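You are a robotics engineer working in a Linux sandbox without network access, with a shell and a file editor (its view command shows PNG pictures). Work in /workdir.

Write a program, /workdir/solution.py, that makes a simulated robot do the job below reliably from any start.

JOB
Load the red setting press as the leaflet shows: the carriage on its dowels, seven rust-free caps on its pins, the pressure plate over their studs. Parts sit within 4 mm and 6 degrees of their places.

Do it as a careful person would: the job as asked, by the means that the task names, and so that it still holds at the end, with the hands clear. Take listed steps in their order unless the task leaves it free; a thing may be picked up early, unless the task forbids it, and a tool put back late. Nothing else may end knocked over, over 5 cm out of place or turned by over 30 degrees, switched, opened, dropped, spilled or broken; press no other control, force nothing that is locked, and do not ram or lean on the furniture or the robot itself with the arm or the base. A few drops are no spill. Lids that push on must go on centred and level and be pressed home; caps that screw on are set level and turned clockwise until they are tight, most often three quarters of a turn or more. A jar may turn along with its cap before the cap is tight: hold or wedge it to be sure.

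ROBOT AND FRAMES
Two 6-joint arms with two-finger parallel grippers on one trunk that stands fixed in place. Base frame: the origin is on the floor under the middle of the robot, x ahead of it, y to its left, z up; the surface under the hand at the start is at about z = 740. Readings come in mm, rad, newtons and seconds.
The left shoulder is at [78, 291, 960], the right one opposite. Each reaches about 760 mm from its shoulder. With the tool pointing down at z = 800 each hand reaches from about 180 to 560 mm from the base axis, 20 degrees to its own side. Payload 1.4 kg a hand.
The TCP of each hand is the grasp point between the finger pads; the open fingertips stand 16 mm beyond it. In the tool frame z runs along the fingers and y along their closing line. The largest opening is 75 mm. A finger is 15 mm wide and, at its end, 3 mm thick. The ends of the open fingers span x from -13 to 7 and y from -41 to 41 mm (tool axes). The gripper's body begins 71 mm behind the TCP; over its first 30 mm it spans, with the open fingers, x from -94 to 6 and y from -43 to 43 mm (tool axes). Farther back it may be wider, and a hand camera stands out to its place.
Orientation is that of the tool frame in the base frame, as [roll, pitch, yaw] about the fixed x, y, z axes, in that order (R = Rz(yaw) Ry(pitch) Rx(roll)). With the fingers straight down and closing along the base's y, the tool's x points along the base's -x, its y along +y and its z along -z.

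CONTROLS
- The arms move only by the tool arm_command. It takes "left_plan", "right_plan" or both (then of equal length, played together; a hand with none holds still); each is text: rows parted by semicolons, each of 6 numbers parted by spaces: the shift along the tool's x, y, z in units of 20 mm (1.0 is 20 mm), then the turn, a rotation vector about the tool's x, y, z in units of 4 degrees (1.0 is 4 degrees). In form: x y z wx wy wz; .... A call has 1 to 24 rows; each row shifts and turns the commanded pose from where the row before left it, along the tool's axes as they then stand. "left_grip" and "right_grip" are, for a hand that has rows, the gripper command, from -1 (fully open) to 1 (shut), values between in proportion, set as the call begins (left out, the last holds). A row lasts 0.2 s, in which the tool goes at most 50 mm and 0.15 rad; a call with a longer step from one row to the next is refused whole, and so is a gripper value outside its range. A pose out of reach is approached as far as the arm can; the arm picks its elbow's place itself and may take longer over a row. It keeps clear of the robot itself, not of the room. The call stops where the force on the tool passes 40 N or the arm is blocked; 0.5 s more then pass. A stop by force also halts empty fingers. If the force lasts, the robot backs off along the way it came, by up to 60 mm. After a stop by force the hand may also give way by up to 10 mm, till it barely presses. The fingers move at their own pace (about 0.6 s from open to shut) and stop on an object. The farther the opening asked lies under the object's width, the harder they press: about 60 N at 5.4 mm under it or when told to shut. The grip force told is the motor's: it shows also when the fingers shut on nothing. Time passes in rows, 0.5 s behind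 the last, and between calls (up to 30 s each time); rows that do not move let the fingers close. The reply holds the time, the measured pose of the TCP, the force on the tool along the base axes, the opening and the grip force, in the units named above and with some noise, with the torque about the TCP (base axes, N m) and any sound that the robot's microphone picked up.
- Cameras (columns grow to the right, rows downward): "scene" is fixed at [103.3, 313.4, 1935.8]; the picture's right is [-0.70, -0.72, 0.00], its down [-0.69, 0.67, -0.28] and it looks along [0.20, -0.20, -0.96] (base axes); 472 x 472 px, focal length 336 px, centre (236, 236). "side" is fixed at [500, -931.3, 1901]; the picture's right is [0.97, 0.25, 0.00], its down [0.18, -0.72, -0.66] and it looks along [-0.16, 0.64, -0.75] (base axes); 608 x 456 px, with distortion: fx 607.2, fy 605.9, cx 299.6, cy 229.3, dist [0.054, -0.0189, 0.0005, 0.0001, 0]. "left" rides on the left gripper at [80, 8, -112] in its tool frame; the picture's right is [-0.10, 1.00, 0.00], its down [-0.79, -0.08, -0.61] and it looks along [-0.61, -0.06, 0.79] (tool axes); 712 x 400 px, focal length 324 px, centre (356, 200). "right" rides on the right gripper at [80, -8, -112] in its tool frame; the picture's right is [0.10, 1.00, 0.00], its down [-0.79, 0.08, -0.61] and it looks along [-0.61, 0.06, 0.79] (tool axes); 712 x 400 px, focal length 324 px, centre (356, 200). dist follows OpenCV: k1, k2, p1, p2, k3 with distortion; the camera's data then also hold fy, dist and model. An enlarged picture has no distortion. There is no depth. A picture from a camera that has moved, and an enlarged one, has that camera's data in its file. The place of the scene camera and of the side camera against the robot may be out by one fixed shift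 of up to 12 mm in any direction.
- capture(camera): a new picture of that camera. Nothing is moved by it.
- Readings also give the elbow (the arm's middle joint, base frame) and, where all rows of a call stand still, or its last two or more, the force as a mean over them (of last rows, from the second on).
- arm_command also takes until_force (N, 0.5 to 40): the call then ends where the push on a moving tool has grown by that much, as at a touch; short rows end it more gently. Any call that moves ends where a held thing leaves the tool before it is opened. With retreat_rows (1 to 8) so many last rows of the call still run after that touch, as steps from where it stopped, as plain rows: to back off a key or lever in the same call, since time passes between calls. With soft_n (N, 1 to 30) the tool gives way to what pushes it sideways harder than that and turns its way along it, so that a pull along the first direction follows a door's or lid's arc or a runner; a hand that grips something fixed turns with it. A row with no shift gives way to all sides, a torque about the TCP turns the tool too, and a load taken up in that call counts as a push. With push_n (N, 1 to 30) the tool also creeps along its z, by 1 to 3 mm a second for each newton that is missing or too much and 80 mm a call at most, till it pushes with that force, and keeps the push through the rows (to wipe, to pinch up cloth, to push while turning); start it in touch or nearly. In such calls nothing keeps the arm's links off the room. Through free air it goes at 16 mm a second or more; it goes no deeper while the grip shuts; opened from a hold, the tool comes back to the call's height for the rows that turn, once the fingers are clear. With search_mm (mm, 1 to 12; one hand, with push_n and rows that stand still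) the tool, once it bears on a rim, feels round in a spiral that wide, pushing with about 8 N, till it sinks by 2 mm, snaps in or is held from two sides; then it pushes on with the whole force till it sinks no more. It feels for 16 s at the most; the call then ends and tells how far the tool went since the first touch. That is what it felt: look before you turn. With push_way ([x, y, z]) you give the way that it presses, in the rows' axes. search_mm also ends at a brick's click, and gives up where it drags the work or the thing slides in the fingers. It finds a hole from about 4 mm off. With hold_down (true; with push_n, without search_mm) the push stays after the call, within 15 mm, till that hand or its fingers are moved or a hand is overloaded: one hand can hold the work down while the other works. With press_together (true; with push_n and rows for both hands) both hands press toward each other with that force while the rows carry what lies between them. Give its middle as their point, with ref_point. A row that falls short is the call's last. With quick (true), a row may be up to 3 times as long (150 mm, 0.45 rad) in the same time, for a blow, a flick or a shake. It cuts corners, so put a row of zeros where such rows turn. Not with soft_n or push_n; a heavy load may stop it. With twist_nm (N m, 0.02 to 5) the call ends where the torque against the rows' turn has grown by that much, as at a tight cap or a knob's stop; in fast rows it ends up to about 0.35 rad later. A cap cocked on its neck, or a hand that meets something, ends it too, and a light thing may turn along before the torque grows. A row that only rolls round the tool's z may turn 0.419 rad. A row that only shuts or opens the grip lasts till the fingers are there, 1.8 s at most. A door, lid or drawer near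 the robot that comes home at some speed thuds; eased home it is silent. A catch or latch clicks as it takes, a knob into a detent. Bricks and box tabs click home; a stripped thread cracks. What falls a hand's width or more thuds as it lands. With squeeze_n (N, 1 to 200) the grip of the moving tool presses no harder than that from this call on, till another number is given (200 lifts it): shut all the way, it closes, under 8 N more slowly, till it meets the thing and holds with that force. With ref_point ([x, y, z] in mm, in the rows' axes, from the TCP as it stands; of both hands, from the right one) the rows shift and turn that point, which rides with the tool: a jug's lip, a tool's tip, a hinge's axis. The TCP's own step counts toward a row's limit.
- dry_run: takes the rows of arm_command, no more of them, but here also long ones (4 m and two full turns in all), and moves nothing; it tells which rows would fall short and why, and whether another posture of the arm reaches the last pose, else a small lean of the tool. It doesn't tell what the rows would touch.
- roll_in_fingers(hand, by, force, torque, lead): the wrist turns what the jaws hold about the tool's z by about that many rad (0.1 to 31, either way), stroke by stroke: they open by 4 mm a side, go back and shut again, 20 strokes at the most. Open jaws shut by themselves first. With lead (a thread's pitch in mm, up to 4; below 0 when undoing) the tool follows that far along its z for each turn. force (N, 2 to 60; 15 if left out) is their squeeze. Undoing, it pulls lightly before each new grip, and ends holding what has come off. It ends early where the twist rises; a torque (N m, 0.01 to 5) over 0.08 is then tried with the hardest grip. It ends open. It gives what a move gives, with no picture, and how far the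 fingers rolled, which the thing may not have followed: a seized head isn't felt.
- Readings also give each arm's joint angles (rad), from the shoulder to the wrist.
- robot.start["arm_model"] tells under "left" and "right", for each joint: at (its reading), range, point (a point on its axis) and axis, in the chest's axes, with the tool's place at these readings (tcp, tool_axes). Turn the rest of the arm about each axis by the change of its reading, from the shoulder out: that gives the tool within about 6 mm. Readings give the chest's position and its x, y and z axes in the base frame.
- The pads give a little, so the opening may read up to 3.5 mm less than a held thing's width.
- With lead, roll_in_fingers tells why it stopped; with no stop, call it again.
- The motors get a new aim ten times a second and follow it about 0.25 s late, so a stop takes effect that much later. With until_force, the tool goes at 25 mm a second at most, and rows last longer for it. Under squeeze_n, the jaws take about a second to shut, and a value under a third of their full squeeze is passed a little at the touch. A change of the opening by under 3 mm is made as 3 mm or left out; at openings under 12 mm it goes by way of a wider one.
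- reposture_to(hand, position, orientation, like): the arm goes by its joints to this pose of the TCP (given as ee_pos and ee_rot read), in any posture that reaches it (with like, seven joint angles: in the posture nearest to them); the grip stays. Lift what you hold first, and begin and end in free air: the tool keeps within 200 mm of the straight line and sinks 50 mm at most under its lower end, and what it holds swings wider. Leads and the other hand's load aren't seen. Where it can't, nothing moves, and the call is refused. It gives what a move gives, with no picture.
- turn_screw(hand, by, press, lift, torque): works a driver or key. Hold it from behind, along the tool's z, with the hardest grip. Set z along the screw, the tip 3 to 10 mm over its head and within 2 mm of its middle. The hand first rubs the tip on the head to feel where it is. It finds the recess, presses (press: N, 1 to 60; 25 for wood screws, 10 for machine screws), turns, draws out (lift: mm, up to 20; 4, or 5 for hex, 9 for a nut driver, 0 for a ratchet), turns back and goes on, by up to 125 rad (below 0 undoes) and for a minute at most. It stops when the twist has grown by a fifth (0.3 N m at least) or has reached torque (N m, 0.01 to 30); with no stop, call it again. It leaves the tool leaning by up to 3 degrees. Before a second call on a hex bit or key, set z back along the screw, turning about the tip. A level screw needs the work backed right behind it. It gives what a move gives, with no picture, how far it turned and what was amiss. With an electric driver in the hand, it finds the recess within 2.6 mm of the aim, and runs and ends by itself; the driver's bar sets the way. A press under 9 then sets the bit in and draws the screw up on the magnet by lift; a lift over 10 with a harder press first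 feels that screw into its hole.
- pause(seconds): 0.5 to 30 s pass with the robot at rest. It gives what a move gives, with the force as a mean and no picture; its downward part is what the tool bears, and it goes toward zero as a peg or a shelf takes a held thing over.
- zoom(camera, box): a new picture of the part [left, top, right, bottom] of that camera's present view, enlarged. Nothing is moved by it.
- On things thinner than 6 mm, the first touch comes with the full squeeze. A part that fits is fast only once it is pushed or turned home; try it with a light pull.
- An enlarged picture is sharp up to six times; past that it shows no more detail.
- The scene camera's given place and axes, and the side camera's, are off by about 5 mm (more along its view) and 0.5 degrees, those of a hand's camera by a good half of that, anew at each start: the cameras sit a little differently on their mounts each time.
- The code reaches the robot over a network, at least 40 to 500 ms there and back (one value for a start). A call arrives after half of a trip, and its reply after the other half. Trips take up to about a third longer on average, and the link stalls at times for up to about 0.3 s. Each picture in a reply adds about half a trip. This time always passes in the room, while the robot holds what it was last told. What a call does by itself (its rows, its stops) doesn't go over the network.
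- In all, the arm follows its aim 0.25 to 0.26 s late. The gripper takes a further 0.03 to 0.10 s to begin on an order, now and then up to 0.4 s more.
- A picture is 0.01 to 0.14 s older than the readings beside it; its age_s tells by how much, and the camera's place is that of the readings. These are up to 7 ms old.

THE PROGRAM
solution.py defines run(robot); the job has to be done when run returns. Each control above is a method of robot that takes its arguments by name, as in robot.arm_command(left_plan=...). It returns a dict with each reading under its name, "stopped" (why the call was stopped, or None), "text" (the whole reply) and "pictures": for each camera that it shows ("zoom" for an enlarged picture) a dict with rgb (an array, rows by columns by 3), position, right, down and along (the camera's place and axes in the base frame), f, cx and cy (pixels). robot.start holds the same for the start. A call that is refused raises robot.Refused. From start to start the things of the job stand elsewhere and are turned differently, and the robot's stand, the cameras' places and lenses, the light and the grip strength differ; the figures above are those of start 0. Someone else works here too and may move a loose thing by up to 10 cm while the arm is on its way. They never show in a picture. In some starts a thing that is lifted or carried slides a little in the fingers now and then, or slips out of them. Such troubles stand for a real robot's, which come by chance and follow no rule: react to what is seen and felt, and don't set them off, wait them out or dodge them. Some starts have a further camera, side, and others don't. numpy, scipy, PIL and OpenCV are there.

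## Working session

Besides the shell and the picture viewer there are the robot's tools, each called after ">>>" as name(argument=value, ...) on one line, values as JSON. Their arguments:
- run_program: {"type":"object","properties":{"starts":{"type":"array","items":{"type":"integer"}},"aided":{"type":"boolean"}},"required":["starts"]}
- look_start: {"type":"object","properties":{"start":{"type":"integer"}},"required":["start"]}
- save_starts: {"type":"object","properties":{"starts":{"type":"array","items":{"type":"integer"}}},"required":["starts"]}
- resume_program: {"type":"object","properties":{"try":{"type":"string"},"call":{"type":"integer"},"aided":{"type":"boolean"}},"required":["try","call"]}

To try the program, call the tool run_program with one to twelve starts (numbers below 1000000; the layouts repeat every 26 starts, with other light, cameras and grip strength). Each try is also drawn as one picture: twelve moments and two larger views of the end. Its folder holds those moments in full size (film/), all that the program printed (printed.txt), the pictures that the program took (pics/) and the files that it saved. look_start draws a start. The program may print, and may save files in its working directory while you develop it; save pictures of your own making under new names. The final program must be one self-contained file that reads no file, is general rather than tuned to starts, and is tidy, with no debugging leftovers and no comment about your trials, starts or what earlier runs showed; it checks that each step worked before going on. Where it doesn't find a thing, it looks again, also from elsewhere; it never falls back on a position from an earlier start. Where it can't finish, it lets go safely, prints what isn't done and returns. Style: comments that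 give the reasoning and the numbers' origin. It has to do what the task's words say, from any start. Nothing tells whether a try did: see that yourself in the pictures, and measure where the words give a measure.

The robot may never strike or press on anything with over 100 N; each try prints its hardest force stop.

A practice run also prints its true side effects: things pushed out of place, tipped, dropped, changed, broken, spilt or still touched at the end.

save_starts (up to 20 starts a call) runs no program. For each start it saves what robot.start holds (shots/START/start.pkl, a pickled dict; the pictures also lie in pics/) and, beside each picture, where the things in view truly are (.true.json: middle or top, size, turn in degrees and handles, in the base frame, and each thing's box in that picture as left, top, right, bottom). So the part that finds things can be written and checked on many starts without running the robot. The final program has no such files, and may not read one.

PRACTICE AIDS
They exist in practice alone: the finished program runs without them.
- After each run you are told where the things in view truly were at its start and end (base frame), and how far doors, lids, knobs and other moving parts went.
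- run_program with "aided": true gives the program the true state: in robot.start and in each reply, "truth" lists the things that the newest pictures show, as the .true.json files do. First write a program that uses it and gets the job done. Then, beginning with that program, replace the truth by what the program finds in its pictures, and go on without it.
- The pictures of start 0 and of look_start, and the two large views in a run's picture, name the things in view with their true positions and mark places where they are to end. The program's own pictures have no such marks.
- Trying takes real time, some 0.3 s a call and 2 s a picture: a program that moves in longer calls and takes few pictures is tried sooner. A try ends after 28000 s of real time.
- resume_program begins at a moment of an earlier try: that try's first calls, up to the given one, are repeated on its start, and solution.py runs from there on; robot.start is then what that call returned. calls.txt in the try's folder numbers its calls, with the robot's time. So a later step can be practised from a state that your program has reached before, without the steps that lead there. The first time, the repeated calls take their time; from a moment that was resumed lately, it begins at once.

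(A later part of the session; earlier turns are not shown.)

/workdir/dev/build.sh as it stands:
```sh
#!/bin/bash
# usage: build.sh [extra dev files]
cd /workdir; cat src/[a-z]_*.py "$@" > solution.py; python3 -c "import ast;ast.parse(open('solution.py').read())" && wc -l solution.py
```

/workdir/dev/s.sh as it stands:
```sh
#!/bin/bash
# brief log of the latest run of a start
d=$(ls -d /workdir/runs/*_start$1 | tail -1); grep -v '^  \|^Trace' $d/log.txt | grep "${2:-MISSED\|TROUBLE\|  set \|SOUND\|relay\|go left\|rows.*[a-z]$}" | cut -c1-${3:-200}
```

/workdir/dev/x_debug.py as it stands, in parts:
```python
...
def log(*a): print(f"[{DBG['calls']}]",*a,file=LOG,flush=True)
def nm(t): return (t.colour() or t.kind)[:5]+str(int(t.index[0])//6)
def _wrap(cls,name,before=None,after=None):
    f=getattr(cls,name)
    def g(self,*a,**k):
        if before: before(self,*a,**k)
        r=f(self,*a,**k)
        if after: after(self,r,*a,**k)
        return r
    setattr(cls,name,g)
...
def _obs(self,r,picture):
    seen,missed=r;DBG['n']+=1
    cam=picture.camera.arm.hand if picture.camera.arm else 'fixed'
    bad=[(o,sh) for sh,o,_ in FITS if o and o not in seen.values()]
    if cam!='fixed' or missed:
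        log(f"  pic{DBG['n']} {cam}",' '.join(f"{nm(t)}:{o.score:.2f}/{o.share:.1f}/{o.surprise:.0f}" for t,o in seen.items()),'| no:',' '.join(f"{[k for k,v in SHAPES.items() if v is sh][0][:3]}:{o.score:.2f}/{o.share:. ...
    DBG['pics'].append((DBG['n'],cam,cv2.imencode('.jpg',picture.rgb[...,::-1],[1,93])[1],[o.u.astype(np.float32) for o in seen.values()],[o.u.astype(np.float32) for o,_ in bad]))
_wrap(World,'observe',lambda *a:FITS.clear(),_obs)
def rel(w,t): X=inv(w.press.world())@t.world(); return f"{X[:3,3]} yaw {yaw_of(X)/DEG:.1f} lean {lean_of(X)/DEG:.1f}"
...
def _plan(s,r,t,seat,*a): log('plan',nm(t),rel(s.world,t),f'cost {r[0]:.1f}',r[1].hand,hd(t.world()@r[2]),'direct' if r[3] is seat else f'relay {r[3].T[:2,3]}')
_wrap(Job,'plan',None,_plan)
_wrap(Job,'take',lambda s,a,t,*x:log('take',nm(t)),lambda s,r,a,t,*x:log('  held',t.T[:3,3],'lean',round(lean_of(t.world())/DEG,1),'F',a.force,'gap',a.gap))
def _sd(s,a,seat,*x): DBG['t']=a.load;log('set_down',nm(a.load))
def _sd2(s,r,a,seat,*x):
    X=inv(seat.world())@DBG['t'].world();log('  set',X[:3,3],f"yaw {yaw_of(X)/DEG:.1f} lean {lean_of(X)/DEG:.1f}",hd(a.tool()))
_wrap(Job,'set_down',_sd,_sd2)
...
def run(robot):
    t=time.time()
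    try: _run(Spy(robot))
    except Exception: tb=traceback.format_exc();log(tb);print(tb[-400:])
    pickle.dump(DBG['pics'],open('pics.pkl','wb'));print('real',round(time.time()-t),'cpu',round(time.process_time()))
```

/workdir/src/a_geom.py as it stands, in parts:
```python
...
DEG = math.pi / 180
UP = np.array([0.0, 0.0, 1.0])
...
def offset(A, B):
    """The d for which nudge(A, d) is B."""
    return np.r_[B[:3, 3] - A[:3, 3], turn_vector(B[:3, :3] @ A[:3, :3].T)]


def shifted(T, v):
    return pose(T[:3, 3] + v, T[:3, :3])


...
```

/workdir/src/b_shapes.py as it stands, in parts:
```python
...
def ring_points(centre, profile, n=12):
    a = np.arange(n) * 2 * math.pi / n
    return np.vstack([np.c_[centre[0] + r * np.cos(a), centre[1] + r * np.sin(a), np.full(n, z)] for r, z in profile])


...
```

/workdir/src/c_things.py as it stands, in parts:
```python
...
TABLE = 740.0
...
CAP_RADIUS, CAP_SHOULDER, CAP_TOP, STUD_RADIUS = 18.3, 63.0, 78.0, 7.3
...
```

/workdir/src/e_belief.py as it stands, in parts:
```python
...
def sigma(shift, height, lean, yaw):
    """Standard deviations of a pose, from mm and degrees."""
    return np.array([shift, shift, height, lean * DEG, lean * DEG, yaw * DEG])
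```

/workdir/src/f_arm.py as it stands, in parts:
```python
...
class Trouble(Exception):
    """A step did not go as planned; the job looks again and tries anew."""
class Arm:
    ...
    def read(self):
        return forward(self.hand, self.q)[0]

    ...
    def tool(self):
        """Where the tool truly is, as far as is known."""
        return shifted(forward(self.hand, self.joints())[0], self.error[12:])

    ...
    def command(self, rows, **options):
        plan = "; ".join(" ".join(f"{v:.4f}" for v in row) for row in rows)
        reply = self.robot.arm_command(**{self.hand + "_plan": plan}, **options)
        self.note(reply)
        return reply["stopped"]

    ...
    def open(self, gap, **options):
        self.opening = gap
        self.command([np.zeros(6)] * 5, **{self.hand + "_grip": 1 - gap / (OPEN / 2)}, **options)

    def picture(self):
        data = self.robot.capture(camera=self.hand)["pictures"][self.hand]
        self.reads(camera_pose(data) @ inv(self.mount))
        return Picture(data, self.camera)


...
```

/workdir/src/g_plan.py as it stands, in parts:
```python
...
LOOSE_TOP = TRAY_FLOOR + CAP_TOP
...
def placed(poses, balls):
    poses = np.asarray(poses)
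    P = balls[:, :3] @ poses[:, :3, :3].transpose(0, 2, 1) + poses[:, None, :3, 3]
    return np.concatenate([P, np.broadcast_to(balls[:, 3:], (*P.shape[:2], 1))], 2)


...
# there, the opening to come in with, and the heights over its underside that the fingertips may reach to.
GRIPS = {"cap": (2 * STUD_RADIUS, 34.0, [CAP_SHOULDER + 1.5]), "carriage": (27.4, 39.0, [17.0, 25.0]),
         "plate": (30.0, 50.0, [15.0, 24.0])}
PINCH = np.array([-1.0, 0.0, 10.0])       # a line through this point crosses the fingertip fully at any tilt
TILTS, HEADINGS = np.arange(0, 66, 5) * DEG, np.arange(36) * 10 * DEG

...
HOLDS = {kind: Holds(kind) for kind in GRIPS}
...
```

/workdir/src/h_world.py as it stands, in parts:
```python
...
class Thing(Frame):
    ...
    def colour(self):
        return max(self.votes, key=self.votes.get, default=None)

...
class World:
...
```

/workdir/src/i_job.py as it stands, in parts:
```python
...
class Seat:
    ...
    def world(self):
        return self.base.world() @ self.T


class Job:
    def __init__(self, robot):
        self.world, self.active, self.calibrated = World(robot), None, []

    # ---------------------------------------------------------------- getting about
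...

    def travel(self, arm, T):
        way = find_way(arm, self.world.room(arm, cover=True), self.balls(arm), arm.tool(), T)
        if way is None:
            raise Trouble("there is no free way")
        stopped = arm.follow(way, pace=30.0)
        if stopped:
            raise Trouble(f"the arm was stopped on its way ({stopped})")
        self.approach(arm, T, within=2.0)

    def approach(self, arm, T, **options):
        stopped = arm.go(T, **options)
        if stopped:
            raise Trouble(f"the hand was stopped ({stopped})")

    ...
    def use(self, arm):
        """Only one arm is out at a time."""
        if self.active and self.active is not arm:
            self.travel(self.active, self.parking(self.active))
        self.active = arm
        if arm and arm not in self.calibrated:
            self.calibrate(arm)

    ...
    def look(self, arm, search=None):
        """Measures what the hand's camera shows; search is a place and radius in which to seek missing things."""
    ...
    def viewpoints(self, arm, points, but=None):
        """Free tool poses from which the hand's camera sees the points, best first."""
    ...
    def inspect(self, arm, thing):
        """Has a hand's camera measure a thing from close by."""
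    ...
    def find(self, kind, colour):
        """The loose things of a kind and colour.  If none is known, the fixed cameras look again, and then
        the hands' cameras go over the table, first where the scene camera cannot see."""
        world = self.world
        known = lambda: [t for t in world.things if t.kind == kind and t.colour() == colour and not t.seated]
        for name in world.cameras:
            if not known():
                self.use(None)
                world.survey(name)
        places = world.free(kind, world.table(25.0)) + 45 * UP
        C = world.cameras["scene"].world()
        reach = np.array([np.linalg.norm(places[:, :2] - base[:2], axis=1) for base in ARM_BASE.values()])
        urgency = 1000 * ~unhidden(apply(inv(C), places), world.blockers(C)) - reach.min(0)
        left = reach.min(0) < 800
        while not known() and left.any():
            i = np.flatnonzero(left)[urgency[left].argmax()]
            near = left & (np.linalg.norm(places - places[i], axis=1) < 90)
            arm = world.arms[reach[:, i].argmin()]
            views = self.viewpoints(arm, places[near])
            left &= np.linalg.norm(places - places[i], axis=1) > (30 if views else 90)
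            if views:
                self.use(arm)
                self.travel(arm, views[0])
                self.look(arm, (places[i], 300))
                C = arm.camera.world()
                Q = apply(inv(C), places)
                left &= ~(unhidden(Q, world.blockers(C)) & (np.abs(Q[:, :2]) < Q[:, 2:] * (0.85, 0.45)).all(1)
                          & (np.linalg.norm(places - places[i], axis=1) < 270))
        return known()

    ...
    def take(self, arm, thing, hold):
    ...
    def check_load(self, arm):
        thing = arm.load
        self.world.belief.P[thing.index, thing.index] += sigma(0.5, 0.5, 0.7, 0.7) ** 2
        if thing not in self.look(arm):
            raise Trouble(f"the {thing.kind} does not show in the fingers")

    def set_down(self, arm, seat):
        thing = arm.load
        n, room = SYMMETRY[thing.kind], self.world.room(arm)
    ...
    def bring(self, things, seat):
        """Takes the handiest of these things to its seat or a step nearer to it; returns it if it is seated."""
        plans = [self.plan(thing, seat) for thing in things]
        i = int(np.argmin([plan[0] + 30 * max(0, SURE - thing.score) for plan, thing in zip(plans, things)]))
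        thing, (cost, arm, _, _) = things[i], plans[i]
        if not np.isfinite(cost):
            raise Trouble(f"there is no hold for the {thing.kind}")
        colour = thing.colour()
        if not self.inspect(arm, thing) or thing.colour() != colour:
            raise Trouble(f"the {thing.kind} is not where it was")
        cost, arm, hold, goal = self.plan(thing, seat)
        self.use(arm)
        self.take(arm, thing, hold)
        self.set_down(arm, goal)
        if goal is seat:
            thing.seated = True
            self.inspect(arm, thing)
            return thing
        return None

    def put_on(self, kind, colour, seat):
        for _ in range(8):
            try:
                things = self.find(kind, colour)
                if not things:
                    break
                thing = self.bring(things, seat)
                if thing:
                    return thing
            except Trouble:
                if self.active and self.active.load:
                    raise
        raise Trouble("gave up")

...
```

View /tmp/a.png

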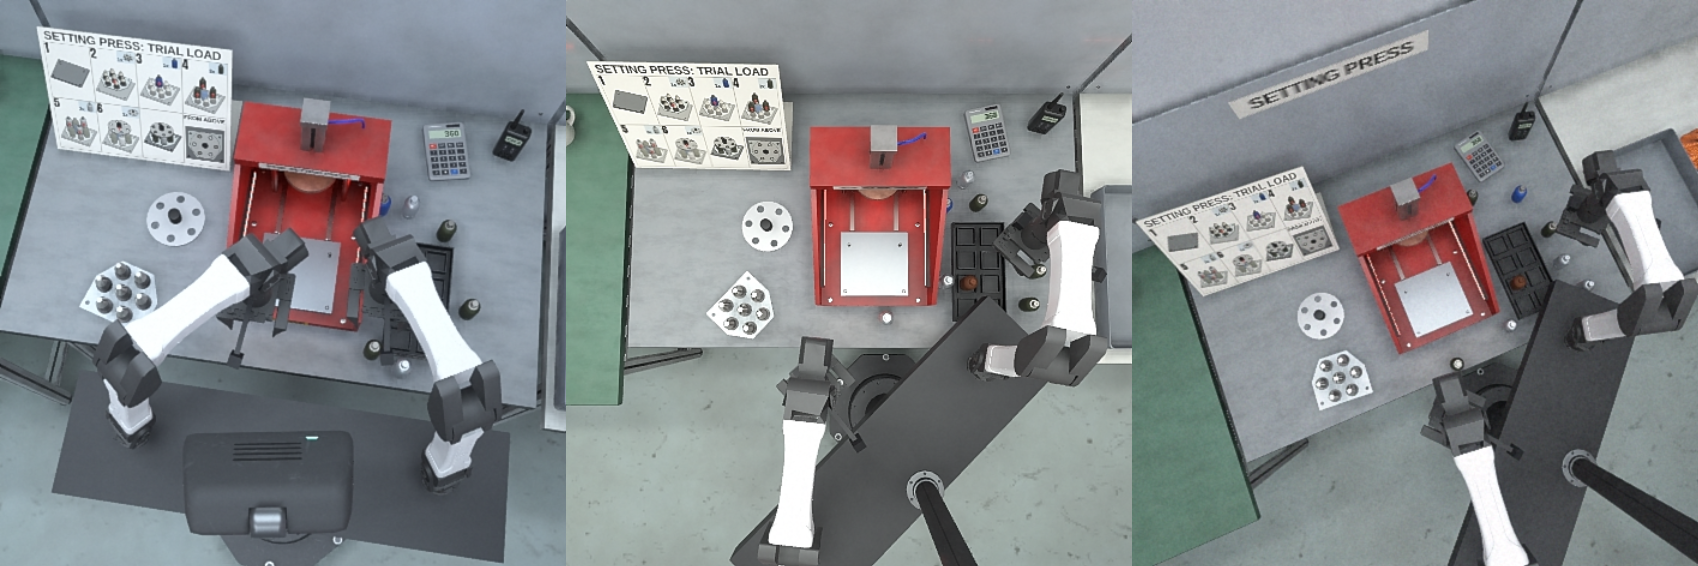

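```bash
cd /workdir && cp -r src src_v1 && python3 - <<'EOF'
import re
p='src/i_job.py';s=open(p).read()
s=s.replace('''        self.world, self.active, self.calibrated = World(robot), None, []
''','''        self.world, self.active, self.calibrated, self.last_seen = World(robot), None, [], None
''')
s=s.replace('''    def travel(self, arm, T):
        way = find_way''','''    def travel(self, arm, T):
        balls = placed([arm.tool()], self.balls(arm))[0]
        rise = TABLE + LOOSE_TOP + 10 - (balls[:, 2] - balls[:, 3]).min()
        if rise > 5:
            self.approach(arm, shifted(arm.tool(), rise * UP), within=4.0)
        way = find_way''')
s=s.replace('''        for name in world.cameras:
            if not known():
                self.use(None)
''','''        if self.last_seen is not None and self.active:
            for T in self.viewpoints(self.active, self.last_seen + ring_points((0, 0), [(80, 30)]))[:1]:
                self.travel(self.active, T)
                self.look(self.active, (self.last_seen, 250))
            self.last_seen = None
        for name in world.cameras:
            if not known():
                self.use(None)
''')
s=s.replace('''        thing = arm.load
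        self.world.belief.P[thing.index, thing.index] += sigma(0.5, 0.5, 0.7, 0.7) ** 2
        if thing not in self.look(arm):
            raise Trouble(f"the {thing.kind} does not show in the fingers")
''','''        thing = arm.load
        for shift, swing in ((0.5, 0.7), (4, 6)):
            self.world.belief.P[thing.index, thing.index] += sigma(shift, shift, swing, swing) ** 2
            if thing in self.look(arm):
                return
        raise Trouble(f"the {thing.kind} does not show in the fingers")
''')
s=s.replace('''            except Trouble:
                if self.active and self.active.load:
                    raise
''','''            except Trouble:
                self.recover()
''')
s=s.replace('''    def put_on(self''','''    def recover(self):
        arm = self.active
        if arm and arm.load:
            thing = arm.load
            arm.command([np.zeros(6)] * 3)
            if arm.gap > HOLDS[thing.kind].width - 6:
                raise Trouble("still held")
            self.last_seen = np.r_[thing.world()[:2, 3], TABLE]
            self.world.things.remove(thing)
            arm.load = None
            arm.open(HOLDS[thing.kind].opening)

    def put_on(self''')
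s=s.replace('''        if not self.inspect(arm, thing) or thing.colour() != colour:
''','''        self.last_seen = np.r_[thing.world()[:2, 3], TABLE]
        if not self.inspect(arm, thing) or thing.colour() != colour:
''')
s=s.replace('''        self.take(arm, thing, hold)
''','''        self.take(arm, thing, hold)
        self.last_seen = None
''')
open(p,'w').write(s)
p='src/g_plan.py';s=open(p).read()
s=s.replace('(2 * STUD_RADIUS, 34.0,','(2 * STUD_RADIUS, 28.0,')
s=s.replace('np.arange(0, 66, 5) * DEG','np.arange(-20, 66, 5) * DEG')
open(p,'w').write(s)
p='dev/x_debug.py';s=open(p).read()
s=s.replace('''[o.u.astype(np.float32) for o,_ in bad]))''','''[o.u.astype(np.float32) for o,_ in bad]))
    DBG.setdefault('ba',[]).append((DBG['n'],picture.f,picture.centre,picture.camera.world(),[(t.kind,t.colour(),bool(t.arm),t.seated,o.X,o.score) for t,o in seen.items()],[(a.hand,a.tool(),a.gap) for a in self.arms],[(t.kind,t.world()) for t in self.things]))''')
s=s.replace('''pickle.dump(DBG['pics'],open('pics.pkl','wb'));''','''pickle.dump(DBG['pics'],open('pics.pkl','wb'));pickle.dump(DBG['ba'],open('ba.pkl','wb'));''')
s=s.replace('''_wrap(Job,'plan',None,_plan)''','''_wrap(Job,'plan',None,_plan)
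def _cl(s,r,a):
    d=offset(DBG['held'],a.load.T)
    if np.linalg.norm(d[:3]+np.cross(d[3:],PINCH-a.load.T[:3,3]))>1.5 or np.linalg.norm(d[3:])>2*DEG: log('  SLID',nm(a.load),d[:3]+np.cross(d[3:],PINCH-a.load.T[:3,3]),d[3:]/DEG,'gap',a.gap)
_wrap(Job,'check_load',lambda s,a:DBG.update(held=a.load.T),_cl)''')
open(p,'w').write(s)
EOF
sed -i 's/MISSED\\|TROUBLE/SLID\\|MISSED\\|TROUBLE/' dev/s.sh; dev/build.sh dev/x_debug.py
```

```text
1583 solution.py
```

>>> run_program(starts=[130,132,134,135,138,139,140,141,142,143,145,146], aided=true)

```text
start 130: the program did not end by itself; ended at 29 s after 26 calls; force stops 0; side effects: none; picture: runs/016_start130/film.png
truly, at the start (base frame, mm): setting carriage middle [296.0, 318.0, 769.0], turned -109.0 degrees; blue datum cap middle [350.0, -358.0, 779.0], turned -175.0 degrees; olive trial cap middle [370.0, -148.0, 779.0], turned 72.0 degrees; bright trial cap middle [221.0, -303.0, 779.0], turned 175.0 degrees; olive trial cap middle [271.0, -67.0, 779.0], turned 29.0 degrees; bright trial cap middle [578.0, -237.0, 779.0], turned 65.0 degrees; olive trial cap middle [262.0, -403.0, 779.0], turned -65.0 degrees; bright trial cap middle [247.0, -148.0, 779.0], turned -43.0 degrees; pressure plate middle [501.0, 421.0, 758.0], turned 63.0 degrees; corroded trial cap middle [358.0, -213.0, 785.0], turned -90.0 degrees; trial tray middle [390.0, -245.0, 755.0], turned -90.0 degrees
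truly, at the end (base frame, mm): setting carriage middle [296.0, 318.0, 769.0], turned -109.0 degrees; blue datum cap middle [350.0, -358.0, 779.0], turned -175.0 degrees; olive trial cap middle [370.0, -148.0, 779.0], turned 72.0 degrees; bright trial cap middle [221.0, -303.0, 779.0], turned 175.0 degrees; olive trial cap middle [271.0, -67.0, 779.0], turned 29.0 degrees; bright trial cap middle [578.0, -237.0, 779.0], turned 65.0 degrees; olive trial cap middle [262.0, -403.0, 779.0], turned -65.0 degrees; bright trial cap middle [247.0, -148.0, 779.0], turned -43.0 degrees; pressure plate middle [501.0, 421.0, 758.0], turned 63.0 degrees

start 132: the program ran to its end; ended at 711 s after 375 calls; force stops 0; side effects: none; picture: runs/016_start132/film.png
truly, at the start (base frame, mm): setting carriage middle [304.0, 259.0, 769.0], turned -157.0 degrees; blue datum cap middle [501.0, -191.0, 779.0], turned -64.0 degrees; olive trial cap middle [261.0, -117.0, 779.0], turned -140.0 degrees; bright trial cap middle [605.0, -293.0, 779.0], turned -49.0 degrees; olive trial cap middle [216.0, -215.0, 779.0], turned -179.0 degrees; bright trial cap middle [253.0, -454.0, 779.0], turned 112.0 degrees; olive trial cap middle [457.0, -416.0, 779.0], turned 162.0 degrees; bright trial cap middle [348.0, -192.0, 779.0], turned -25.0 degrees; pressure plate middle [540.0, 307.0, 758.0], turned 125.0 degrees; corroded trial cap middle [359.0, -263.0, 785.0], turned -90.0 degrees; trial tray middle [390.0, -295.0, 755.0], turned -90.0 degrees; laundry crate middle [400.0, -745.0, 775.0], turned -90.0 degrees
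truly, at the end (base frame, mm): setting carriage middle [405.0, -20.0, 803.0], turned -90.0 degrees; olive trial cap middle [448.0, 4.0, 826.0], turned -99.0 degrees; bright trial cap middle [449.0, -46.0, 826.0], turned -8.0 degrees; olive trial cap middle [363.0, 5.0, 826.0], turned -28.0 degrees; bright trial cap middle [407.0, 29.0, 826.0], turned -67.0 degrees; olive trial cap middle [406.0, -70.0, 826.0], turned 178.0 degrees; bright trial cap middle [362.0, -46.0, 826.0], turned -134.0 degrees; pressure plate middle [404.0, -21.0, 867.0], turned 90.0 degrees
real 672 cpu 112

start 134: the program ran to its end; ended at 909 s after 436 calls; force stops 0; side effects: none; picture: runs/016_start134/film.png
truly, at the start (base frame, mm): setting carriage middle [383.0, 650.0, 769.0], turned 109.0 degrees; blue datum cap middle [410.0, -29.0, 785.0], turned -132.0 degrees; olive trial cap middle [289.0, 129.0, 779.0], turned -91.0 degrees; bright trial cap middle [294.0, 185.0, 779.0], turned 2.0 degrees; olive trial cap middle [659.0, 64.0, 779.0], turned -117.0 degrees; bright trial cap middle [314.0, -125.0, 779.0], turned 177.0 degrees; olive trial cap middle [631.0, -55.0, 779.0], turned 33.0 degrees; bright trial cap middle [427.0, -158.0, 779.0], turned -114.0 degrees; pressure plate middle [571.0, 607.0, 758.0], turned -90.0 degrees; laundry crate middle [450.0, -445.0, 775.0], turned -90.0 degrees; trial tray middle [440.0, 5.0, 755.0], turned -90.0 degrees; corroded trial cap middle [408.0, 36.0, 785.0], turned -90.0 degrees
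truly, at the end (base frame, mm): setting carriage middle [455.0, 280.0, 803.0], turned -90.0 degrees; blue datum cap middle [455.0, 281.0, 826.0], turned -97.0 degrees; olive trial cap middle [499.0, 304.0, 826.0], turned 27.0 degrees; bright trial cap middle [456.0, 329.0, 826.0], turned -58.0 degrees; olive trial cap middle [412.0, 305.0, 826.0], turned 168.0 degrees; bright trial cap middle [499.0, 256.0, 826.0], turned -132.0 degrees; olive trial cap middle [454.0, 230.0, 826.0], turned 42.0 degrees; bright trial cap middle [412.0, 255.0, 826.0], turned -16.0 degrees; pressure plate middle [455.0, 279.0, 867.0], turned -90.0 degrees
real 821 cpu 123

start 135: the program ran to its end; ended at 860 s after 400 calls; force stops 0; side effects: sp plate is still touched; picture: runs/016_start135/film.png
truly, at the start (base frame, mm): setting carriage middle [296.0, 558.0, 769.0], turned -11.0 degrees; blue datum cap middle [478.0, 151.0, 779.0], turned 124.0 degrees; olive trial cap middle [279.0, 419.0, 779.0], turned -164.0 degrees; bright trial cap middle [235.0, 211.0, 779.0], turned 28.0 degrees; olive trial cap middle [636.0, 117.0, 779.0], turned 53.0 degrees; bright trial cap middle [505.0, -67.0, 779.0], turned -14.0 degrees; olive trial cap middle [369.0, -111.0, 779.0], turned -159.0 degrees; bright trial cap middle [602.0, 45.0, 779.0], turned -177.0 degrees; pressure plate middle [481.0, 669.0, 758.0], turned -15.0 degrees; laundry crate middle [400.0, -395.0, 775.0], turned -90.0 degrees; corroded trial cap middle [358.0, 87.0, 785.0], turned -90.0 degrees; trial tray middle [390.0, 55.0, 755.0], turned -90.0 degrees
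truly, at the end (base frame, mm): setting carriage middle [406.0, 330.0, 803.0], turned -90.0 degrees; blue datum cap middle [406.0, 329.0, 826.0], turned 14.0 degrees; olive trial cap middle [405.0, 280.0, 826.0], turned -156.0 degrees; bright trial cap middle [406.0, 379.0, 826.0], turned 168.0 degrees; olive trial cap middle [362.0, 354.0, 826.0], turned -17.0 degrees; bright trial cap middle [449.0, 305.0, 826.0], turned 76.0 degrees; olive trial cap middle [449.0, 355.0, 826.0], turned -91.0 degrees; bright trial cap middle [363.0, 305.0, 826.0], turned -79.0 degrees; pressure plate middle [482.0, 672.0, 860.0], turned -15.0 degrees; setting press leaflet middle [706.0, 747.0, 873.0], turned -96.0 degrees
"plate", None, Seat(carriage, pose((0, 0, COLLAR + CAP_SHOULDER)), CAP_TOP - CAP_SHOULDER, 40.0))
    ~~~~~~~~~~~^^^^^^^^^^^^^^^^^^^^^^^^^^^^^^^^^^^^^^^^^^^^^^^^^^^^^^^^^^^^^^^^^^^^^^^^^^^^^^^^^^^^^^^^^^^^^^^^^^
  File "solution.py", line 1482, in put_on
    self.recover()
    ~~~~~~~~~~~~^^
  File "solution.py", line 1466, in recover
    raise Trouble("still held")
<run_path>.Trouble: still held

real 787 cpu 123

start 138: the program ran to its end; ended at 766 s after 448 calls; force stops 0; side effects: none; picture: runs/016_start138/film.png
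truly, at the start (base frame, mm): setting carriage middle [361.0, 502.0, 769.0], turned -67.0 degrees; blue datum cap middle [646.0, -207.0, 779.0], turned 55.0 degrees; olive trial cap middle [332.0, -261.0, 779.0], turned 131.0 degrees; bright trial cap middle [535.0, -294.0, 779.0], turned 144.0 degrees; olive trial cap middle [329.0, 146.0, 779.0], turned -51.0 degrees; bright trial cap middle [291.0, -41.0, 779.0], turned 111.0 degrees; olive trial cap middle [284.0, 24.0, 779.0], turned 7.0 degrees; bright trial cap middle [279.0, -153.0, 779.0], turned -134.0 degrees; pressure plate middle [578.0, 381.0, 758.0], turned -111.0 degrees; corroded trial cap middle [408.0, -113.0, 785.0], turned -90.0 degrees; trial tray middle [440.0, -145.0, 755.0], turned -90.0 degrees
truly, at the end (base frame, mm): setting carriage middle [455.0, 129.0, 803.0], turned -90.0 degrees; olive trial cap middle [412.0, 153.0, 826.0], turned 88.0 degrees; bright trial cap middle [413.0, 104.0, 826.0], turned -156.0 degrees; olive trial cap middle [456.0, 80.0, 826.0], turned -108.0 degrees; bright trial cap middle [499.0, 104.0, 826.0], turned 170.0 degrees; olive trial cap middle [498.0, 155.0, 826.0], turned 86.0 degrees; bright trial cap middle [456.0, 179.0, 826.0], turned -84.0 degrees; pressure plate middle [455.0, 130.0, 867.0], turned -150.0 degrees
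real 709 cpu 129

start 139: the program ran to its end; ended at 857 s after 401 calls; force stops 0; side effects: none; picture: runs/016_start139/film.png
truly, at the start (base frame, mm): setting carriage middle [325.0, 250.0, 769.0], turned -20.0 degrees; blue datum cap middle [416.0, -196.0, 779.0], turned -113.0 degrees; olive trial cap middle [295.0, 118.0, 779.0], turned -133.0 degrees; bright trial cap middle [385.0, -421.0, 779.0], turned -132.0 degrees; olive trial cap middle [653.0, -282.0, 779.0], turned -14.0 degrees; bright trial cap middle [678.0, -361.0, 779.0], turned 96.0 degrees; olive trial cap middle [294.0, -160.0, 779.0], turned -179.0 degrees; bright trial cap middle [547.0, -195.0, 779.0], turned 118.0 degrees; pressure plate middle [536.0, 228.0, 758.0], turned -47.0 degrees; corroded trial cap middle [409.0, -263.0, 785.0], turned -90.0 degrees; trial tray middle [440.0, -295.0, 755.0], turned -90.0 degrees; laundry crate middle [450.0, -745.0, 775.0], turned -90.0 degrees
truly, at the end (base frame, mm): setting carriage middle [455.0, -20.0, 803.0], turned -90.0 degrees; blue datum cap middle [456.0, -20.0, 826.0], turned 147.0 degrees; olive trial cap middle [499.0, 3.0, 826.0], turned -174.0 degrees; bright trial cap middle [413.0, -45.0, 826.0], turned -123.0 degrees; olive trial cap middle [412.0, 4.0, 826.0], turned 4.0 degrees; bright trial cap middle [499.0, -45.0, 826.0], turned 105.0 degrees; olive trial cap middle [455.0, -70.0, 826.0], turned 78.0 degrees; bright trial cap middle [456.0, 30.0, 826.0], turned 47.0 degrees; pressure plate middle [455.0, -21.0, 867.0], turned -90.0 degrees
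real 732 cpu 139

start 140: the program ran to its end; ended at 344 s after 135 calls; force stops 0; side effects: none; picture: runs/016_start140/film.png
truly, at the start (base frame, mm): setting carriage middle [319.0, 540.0, 769.0], turned -82.0 degrees; blue datum cap middle [235.0, 68.0, 779.0], turned -113.0 degrees; olive trial cap middle [387.0, 54.0, 779.0], turned 170.0 degrees; bright trial cap middle [265.0, 213.0, 779.0], turned 108.0 degrees; olive trial cap middle [484.0, -208.0, 779.0], turned -93.0 degrees; bright trial cap middle [406.0, -170.0, 779.0], turned -37.0 degrees; olive trial cap middle [327.0, -193.0, 779.0], turned 66.0 degrees; bright trial cap middle [551.0, 58.0, 779.0], turned 75.0 degrees; pressure plate middle [500.0, 530.0, 758.0], turned 92.0 degrees; laundry crate middle [400.0, -495.0, 775.0], turned -90.0 degrees; corroded trial cap middle [358.0, -13.0, 785.0], turned -90.0 degrees; trial tray middle [390.0, -45.0, 755.0], turned -90.0 degrees
truly, at the end (base frame, mm): setting carriage middle [405.0, 230.0, 803.0], turned -90.0 degrees; blue datum cap middle [235.0, 68.0, 779.0], turned -113.0 degrees; olive trial cap middle [387.0, 54.0, 779.0], turned 170.0 degrees; bright trial cap middle [265.0, 213.0, 779.0], turned 108.0 degrees; olive trial cap middle [484.0, -208.0, 779.0], turned -93.0 degrees; bright trial cap middle [406.0, -170.0, 779.0], turned -37.0 degrees; olive trial cap middle [327.0, -193.0, 779.0], turned 66.0 degrees; bright trial cap middle [551.0, 58.0, 779.0], turned 75.0 degrees; pressure plate middle [500.0, 530.0, 758.0], turned 92.0 degrees; corroded trial cap middle [358.0, -13.0, 785.0], turned -90.0 degrees; trial tray middle [390.0, -45.0, 755.0], turned -90.0 degrees
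, line 1508, in run
    Job(robot).run()
    ~~~~~~~~~~~~~~^^
  File "solution.py", line 1502, in run
    self.put_on("cap", colour, Seat(carriage, pose((*PINS[pin], COLLAR)), PIN_TOP - COLLAR, 92.0))
    ~~~~~~~~~~~^^^^^^^^^^^^^^^^^^^^^^^^^^^^^^^^^^^^^^^^^^^^^^^^^^^^^^^^^^^^^^^^^^^^^^^^^^^^^^^^^^^
  File "solution.py", line 1483, in put_on
    raise Trouble("gave up")
<run_path>.Trouble: gave up

real 466 cpu 71

start 141: the program did not end by itself; ended at 21 s after 22 calls; force stops 0; side effects: none; picture: runs/016_start141/film.png
truly, at the start (base frame, mm): setting carriage middle [382.0, 331.0, 769.0], turned -96.0 degrees; blue datum cap middle [468.0, -210.0, 779.0], turned -134.0 degrees; olive trial cap middle [656.0, -301.0, 779.0], turned 141.0 degrees; bright trial cap middle [375.0, -436.0, 779.0], turned 113.0 degrees; olive trial cap middle [266.0, -205.0, 779.0], turned 14.0 degrees; bright trial cap middle [259.0, -53.0, 779.0], turned 99.0 degrees; olive trial cap middle [260.0, -140.0, 779.0], turned -154.0 degrees; bright trial cap middle [604.0, -202.0, 779.0], turned -96.0 degrees; pressure plate middle [568.0, 326.0, 758.0], turned 91.0 degrees; corroded trial cap middle [403.0, -267.0, 785.0], turned -90.0 degrees; trial tray middle [434.0, -298.0, 755.0], turned -90.0 degrees; laundry crate middle [450.0, -745.0, 775.0], turned -90.0 degrees
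truly, at the end (base frame, mm): setting carriage middle [382.0, 331.0, 769.0], turned -96.0 degrees; blue datum cap middle [468.0, -210.0, 779.0], turned -134.0 degrees; olive trial cap middle [656.0, -301.0, 779.0], turned 141.0 degrees; bright trial cap middle [375.0, -436.0, 779.0], turned 113.0 degrees; olive trial cap middle [266.0, -205.0, 779.0], turned 14.0 degrees; bright trial cap middle [259.0, -53.0, 779.0], turned 99.0 degrees; olive trial cap middle [260.0, -140.0, 779.0], turned -154.0 degrees; bright trial cap middle [604.0, -202.0, 779.0], turned -96.0 degrees; pressure plate middle [568.0, 326.0, 758.0], turned 91.0 degrees

start 142: the program did not end by itself; ended at 27 s after 24 calls; force stops 0; side effects: none; picture: runs/016_start142/film.png
truly, at the start (base frame, mm): setting carriage middle [414.0, 392.0, 769.0], turned -4.0 degrees; blue datum cap middle [585.0, -325.0, 779.0], turned -69.0 degrees; olive trial cap middle [345.0, -55.0, 779.0], turned 41.0 degrees; bright trial cap middle [522.0, -351.0, 779.0], turned -89.0 degrees; olive trial cap middle [467.0, -230.0, 785.0], turned -89.0 degrees; bright trial cap middle [517.0, -89.0, 779.0], turned 112.0 degrees; olive trial cap middle [394.0, -315.0, 779.0], turned -118.0 degrees; bright trial cap middle [713.0, -121.0, 779.0], turned -109.0 degrees; pressure plate middle [610.0, 357.0, 758.0], turned -74.0 degrees; laundry crate middle [500.0, -645.0, 775.0], turned -90.0 degrees; corroded trial cap middle [466.0, -167.0, 785.0], turned -89.0 degrees; trial tray middle [498.0, -198.0, 755.0], turned -89.0 degrees
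truly, at the end (base frame, mm): setting carriage middle [414.0, 392.0, 769.0], turned -4.0 degrees; blue datum cap middle [585.0, -325.0, 779.0], turned -69.0 degrees; olive trial cap middle [345.0, -55.0, 779.0], turned 41.0 degrees; bright trial cap middle [522.0, -351.0, 779.0], turned -89.0 degrees; olive trial cap middle [467.0, -230.0, 785.0], turned -89.0 degrees; bright trial cap middle [517.0, -89.0, 779.0], turned 112.0 degrees; olive trial cap middle [394.0, -315.0, 779.0], turned -118.0 degrees; bright trial cap middle [713.0, -121.0, 779.0], turned -109.0 degrees; pressure plate middle [610.0, 357.0, 758.0], turned -74.0 degrees

start 143: the program did not end by itself; ended at 23 s after 22 calls; force stops 0; side effects: none; picture: runs/016_start143/film.png
truly, at the start (base frame, mm): setting carriage middle [373.0, 337.0, 769.0], turned -93.0 degrees; blue datum cap middle [679.0, -230.0, 779.0], turned -2.0 degrees; olive trial cap middle [271.0, -262.0, 779.0], turned -114.0 degrees; bright trial cap middle [481.0, -418.0, 779.0], turned -89.0 degrees; olive trial cap middle [635.0, -422.0, 779.0], turned 130.0 degrees; bright trial cap middle [452.0, -192.0, 779.0], turned -84.0 degrees; olive trial cap middle [292.0, -185.0, 779.0], turned -5.0 degrees; bright trial cap middle [331.0, -25.0, 779.0], turned 134.0 degrees; pressure plate middle [560.0, 284.0, 758.0], turned 123.0 degrees; corroded trial cap middle [409.0, -263.0, 785.0], turned -90.0 degrees; trial tray middle [440.0, -295.0, 755.0], turned -90.0 degrees; laundry crate middle [450.0, -745.0, 775.0], turned -90.0 degrees
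truly, at the end (base frame, mm): setting carriage middle [373.0, 337.0, 769.0], turned -93.0 degrees; blue datum cap middle [679.0, -230.0, 779.0], turned -2.0 degrees; olive trial cap middle [271.0, -262.0, 779.0], turned -114.0 degrees; bright trial cap middle [481.0, -418.0, 779.0], turned -89.0 degrees; olive trial cap middle [635.0, -422.0, 779.0], turned 130.0 degrees; bright trial cap middle [452.0, -192.0, 779.0], turned -84.0 degrees; olive trial cap middle [292.0, -185.0, 779.0], turned -5.0 degrees; bright trial cap middle [331.0, -25.0, 779.0], turned 134.0 degrees; pressure plate middle [560.0, 284.0, 758.0], turned 123.0 degrees

start 145: the program did not end by itself; ended at 20 s after 24 calls; force stops 0; side effects: none; picture: runs/016_start145/film.png
truly, at the start (base frame, mm): setting carriage middle [346.0, 330.0, 769.0], turned -56.0 degrees; blue datum cap middle [297.0, -133.0, 779.0], turned 19.0 degrees; olive trial cap middle [270.0, -300.0, 779.0], turned -152.0 degrees; bright trial cap middle [688.0, -249.0, 779.0], turned 173.0 degrees; olive trial cap middle [296.0, 59.0, 779.0], turned 105.0 degrees; bright trial cap middle [277.0, -43.0, 779.0], turned -169.0 degrees; olive trial cap middle [652.0, -322.0, 779.0], turned -167.0 degrees; bright trial cap middle [529.0, -357.0, 779.0], turned 153.0 degrees; pressure plate middle [554.0, 332.0, 758.0], turned 159.0 degrees; corroded trial cap middle [408.0, -213.0, 785.0], turned -90.0 degrees; trial tray middle [440.0, -245.0, 755.0], turned -90.0 degrees; laundry crate middle [450.0, -695.0, 775.0], turned -90.0 degrees
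truly, at the end (base frame, mm): setting carriage middle [346.0, 330.0, 769.0], turned -56.0 degrees; blue datum cap middle [297.0, -133.0, 779.0], turned 19.0 degrees; olive trial cap middle [270.0, -300.0, 779.0], turned -152.0 degrees; bright trial cap middle [688.0, -249.0, 779.0], turned 173.0 degrees; olive trial cap middle [296.0, 59.0, 779.0], turned 105.0 degrees; bright trial cap middle [277.0, -43.0, 779.0], turned -169.0 degrees; olive trial cap middle [652.0, -322.0, 779.0], turned -167.0 degrees; bright trial cap middle [529.0, -357.0, 779.0], turned 153.0 degrees; pressure plate middle [554.0, 332.0, 758.0], turned 159.0 degrees

start 146: the program crashed; ended at 21 s after 8 calls; force stops 0; side effects: none; picture: runs/016_start146/film.png
truly, at the start (base frame, mm): setting carriage middle [409.0, 284.0, 769.0], turned 121.0 degrees; blue datum cap middle [717.0, -200.0, 779.0], turned 13.0 degrees; olive trial cap middle [353.0, -4.0, 779.0], turned 59.0 degrees; bright trial cap middle [395.0, -277.0, 785.0], turned -90.0 degrees; olive trial cap middle [634.0, -152.0, 779.0], turned 133.0 degrees; bright trial cap middle [377.0, -103.0, 779.0], turned 154.0 degrees; olive trial cap middle [443.0, -408.0, 779.0], turned 23.0 degrees; bright trial cap middle [479.0, -347.0, 779.0], turned -176.0 degrees; pressure plate middle [616.0, 296.0, 758.0], turned 2.0 degrees; corroded trial cap middle [458.0, -214.0, 785.0], turned -90.0 degrees; trial tray middle [490.0, -245.0, 755.0], turned -90.0 degrees
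truly, at the end (base frame, mm): setting carriage middle [409.0, 284.0, 769.0], turned 121.0 degrees; blue datum cap middle [717.0, -200.0, 779.0], turned 13.0 degrees; olive trial cap middle [353.0, -4.0, 779.0], turned 59.0 degrees; bright trial cap middle [395.0, -277.0, 785.0], turned -90.0 degrees; olive trial cap middle [634.0, -152.0, 779.0], turned 133.0 degrees; bright trial cap middle [377.0, -103.0, 779.0], turned 154.0 degrees; olive trial cap middle [443.0, -408.0, 779.0], turned 23.0 degrees; bright trial cap middle [479.0, -347.0, 779.0], turned -176.0 degrees; pressure plate middle [616.0, 296.0, 758.0], turned 2.0 degrees
 call last):
  File "solution.py", line 1581, in run
    try: _run(Spy(robot))
         ~~~~^^^^^^^^^^^^
  File "solution.py", line 1508, in run
    Job(robot).run()
    ~~~~~~~~~~~~~~^^
  File "solution.py", line 1497, in run
    self.begin()
    ~~~~~~~~~~^^
  File "solution.py", line 1491, in begin
    raise Trouble("the press is not to be seen")
<run_path>.Trouble: the press is not to be seen

Traceback (most recent call last):
  File "solution.py", line 1583, in run
    pickle.dump(DBG['pics'],open('pics.pkl','wb'));pickle.dump(DBG['ba'],open('ba.pkl','wb'));print('real',round(time.time()-t),'cpu',round(time.process_time()))
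                                                               ~~~^^^^^^
KeyError: 'ba'
```

```bash
cd /workdir; for s in 130 141 142; do tail -3 runs/016_start$s/printed.txt; tail -2 runs/016_start$s/calls.txt | cut -c1-150; done; dmesg 2>/dev/null | tail -3; cat /sys/fs/cgroup/memory.events /sys/fs/cgroup/memory.max /sys/fs/cgroup/memory.peak 2>/dev/null; free -m; for s in 132 134 135 138 139 140; do echo == $s; dev/s.sh $s 'SLID\|TROUBLE\|SOUND\|relay\|go left\|rows.*[a-z]$' 170| head -24; done
```

```text
25 28.1 s zoom
26 28.4 s zoom
21 21.1 s zoom
22 21.4 s zoom
23 26.6 s zoom
24 27.0 s zoom
               total        used        free      shared  buff/cache   available
Mem:            3984         345        3396          13         466        3639
Swap:              0           0           0
== 132
[89]   SLID blue17 [-2.3 -0.2  0.1] [-0.7 -2.4  0.8] gap 14.2
[113]     go left [-0.6  0.4 -0.6] [0.1 0.4 0. ] F [-1.3 -0.1  3.4]
[134]   SLID olive16 [ 1.6  0.3 -2.2] [ 0.1 -1.6 -0.1] gap 13.9
[169]   SLID olive23 [-3.  -0.2 -1.1] [ 0.3 -1.6 -0.1] gap 14.2
[208]   SLID olive19 [ 1.5  0.9 -3.1] [ 0.3 -1.9 -0.3] gap 13.9
[240]   SLID brigh22 [ 1.1 -0.1 -2.5] [-0.5 -1.4  0.3] gap 14.2
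[280]   SLID brigh21 [-0.8 -0.1 -1.6] [-0.3 -1.6  0.1] gap 14.2
[318]   SLID brigh20 [-0.8 -0.4 -1.5] [ 0.1 -1.8 -0.1] gap 14.2
== 134
[42]     left rows 9 {} F [-2.3 -1.5 -0.8] gap 0.0 stopped in row 7 (left hand): the held thing left the tool; the commanded pose is now the measured one
[42]     go left [-0.4 -0.3 13. ] [ 0.  -0.  -0.1] F [-2.3 -1.5 -0.8]
[42] TROUBLE the hand was stopped (stopped in row 7 (left hand): the held thing left the tool; the commanded pose is now the measured one)
[64]   SLID carri24 [ 1.1 -0.   2.6] [-0.1  0.3  0.1] gap 27.0
[128]     left rows 9 {} F [-0.6  0.1 -1.3] gap 0.0 stopped in row 5 (left hand): the held thing left the tool; the commanded pose is now the measured one
[128]     go left [-1.4 -0.5 35.6] [-0.  -0.  -0.1] F [-0.6  0.1 -1.3]
[128] TROUBLE the hand was stopped (stopped in row 5 (left hand): the held thing left the tool; the commanded pose is now the measured one)
[143]   SLID olive25 [ 0.2  0.2 -1.5] [ 0.2 -2.  -0.1] gap 14.2
[191]   SLID olive19 [ 1.1 -0.1 -2.1] [ 0.1 -1.5 -0.1] gap 14.2
[255]   SLID olive18 [ 1.4 -0.3 -1.7] [-0.1 -2.5  0.1] gap 14.1
[289]   SLID brigh22 [-2.2  0.2 -1.1] [ 0.4 -1.5 -0.2] gap 14.2
[323]   SLID brigh16 [ 1.  -0.  -1.9] [-0.1 -1.5  0. ] gap 14.1
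[396]     left rows 9 {} F [ 0.5  0.4 -1.8] gap 0.0 stopped in row 5 (left hand): the held thing left the tool; the commanded pose is now the measured one
[396]     go left [-0.6 -0.6 43.9] [0. 0. 0.] F [ 0.5  0.4 -1.8]
[396] TROUBLE the hand was stopped (stopped in row 5 (left hand): the held thing left the tool; the commanded pose is now the measured one)
== 135
[60]     go left [ 0.9 -0.6 -0.1] [ 0.1 -0.  -0.2] F [ 0.7 -0.4 -1.2]
[79]   SLID blue19 [ 3.4  0.4 -4.1] [ 0.1 -3.5 -0.1] gap 14.0
[117]   SLID olive23 [-12.4  -0.5   4.7] [-1.  -2.6  0.2] gap 12.0
[120]   SLID olive23 [ 0.5 -0.1 -1.6] [-0.3 -0.4 -0.6] gap 12.0
[135]     go left [ 0.5 -0.6  0.6] [ 0.   0.1 -0.1] F [ 0.8  0.7 -0.8]
[160]   SLID olive16 [ 1.   0.1 -1.5] [ 0.2 -0.7 -0.2] gap 14.0
[206]   SLID olive18 [ 0.8  0.1 -1.5] [ 0.2 -0.8 -0.1] gap 14.0
[212]   SLID olive18 [ 1.5  0.7 -1.9] [ 0.4 -1.4 -0.6] gap 14.0
[243]   SLID brigh22 [ 1.1 -0.1 -2.6] [-0.1 -1.5  0.1] gap 14.0
[246]   SLID brigh22 [ 1.  -0.  -2.2] [-0.1 -0.8  0.1] gap 14.0
[275] TROUBLE the cap is not where it was
[279] TROUBLE the cap is not where it was
[351]   SLID brigh24 [-2.8 -0.8  0.7] [-1.2 -1.4  1. ] gap 14.4
[354]   SLID brigh24 [ 0.8  0.5 -1.4] [ 0.4 -0.7 -0.2] gap 14.2
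[399] TROUBLE the plate does not show in the fingers
[400] TROUBLE still held
== 138
[106]   SLID blue18 [-0.   0.1 -1.7] [-0.2 -1.3  0.1] gap 13.8
[109]   SLID blue18 [ 1.2 -0.3 -2.6] [-0.2 -1.4  0.2] gap 13.8
[162]   SLID olive17 [-5.6 -0.2  1.1] [ 0.5 -0.6 -0.2] gap 14.3
[196]   SLID olive16 [-4.6  0.6  0.5] [ 0.4  0.4 -0.2] gap 14.0
[236]   SLID olive23 [-4.5  0.2  1.9] [ 0.5  0.4 -0.3] gap 14.0
[240]   SLID olive23 [ 1.3 -0.6 -1.7] [-0.7 -1.6  0.3] gap 14.0
[260]     go left [ 0.  -0.9 -0.5] [-0.1  0.2 -0.2] F [-1.  -2.5 -0.6]
[288] TROUBLE the cap is not where it was
[301]   SLID brigh21 [ 1.2  0.5 -1.7] [ 0.3 -1.3 -0.2] gap 14.0
[338]   SLID brigh20 [ 0.9  0.4 -1.5] [ 0.5 -0.7 -0.1] gap 14.0
== 139
[96]   SLID blue22 [-0.1 -0.6 -1.4] [-0.3 -0.   0.3] gap 14.0
[132]   SLID olive21 [ 0.9 -0.1 -1.4] [-0.5 -1.2  0.3] gap 14.0
[213]   SLID olive19 [ 0.5 -0.1 -1.9] [-0.1 -1.9  0.1] gap 13.9
[242] TROUBLE the cap is not where it was
[262]   SLID brigh18 [1.8 0.  0.3] [-0.  -0.5  0. ] gap 13.9
[276]     go left [-0.6  0.5 -0.3] [-0.   0.   0.2] F [ 0.3 -0.3 -2.3]
[298]   SLID brigh25 [ 0.2 -0.3 -1.7] [-0.1 -2.2  0.1] gap 14.0
[317] TROUBLE the cap is not where it was
[321] TROUBLE the cap is not where it was
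[338]   SLID brigh33 [ 1.3 -0.1 -2.2] [-0.5 -1.7  0.3] gap 14.0
[380]   SLID plate15 [ 1.1 -0.   1.9] [ 0.7 -0.1  1.2] gap 29.3
== 140
[68] TROUBLE the cap is not where it was
[78] TROUBLE the cap is not where it was
[87] TROUBLE the cap is not where it was
[96] TROUBLE the cap is not where it was
[106] TROUBLE the cap is not where it was
[115] TROUBLE the cap is not where it was
[124] TROUBLE the cap is not where it was
[135] TROUBLE the cap is not where it was
[135] TROUBLE gave up
```

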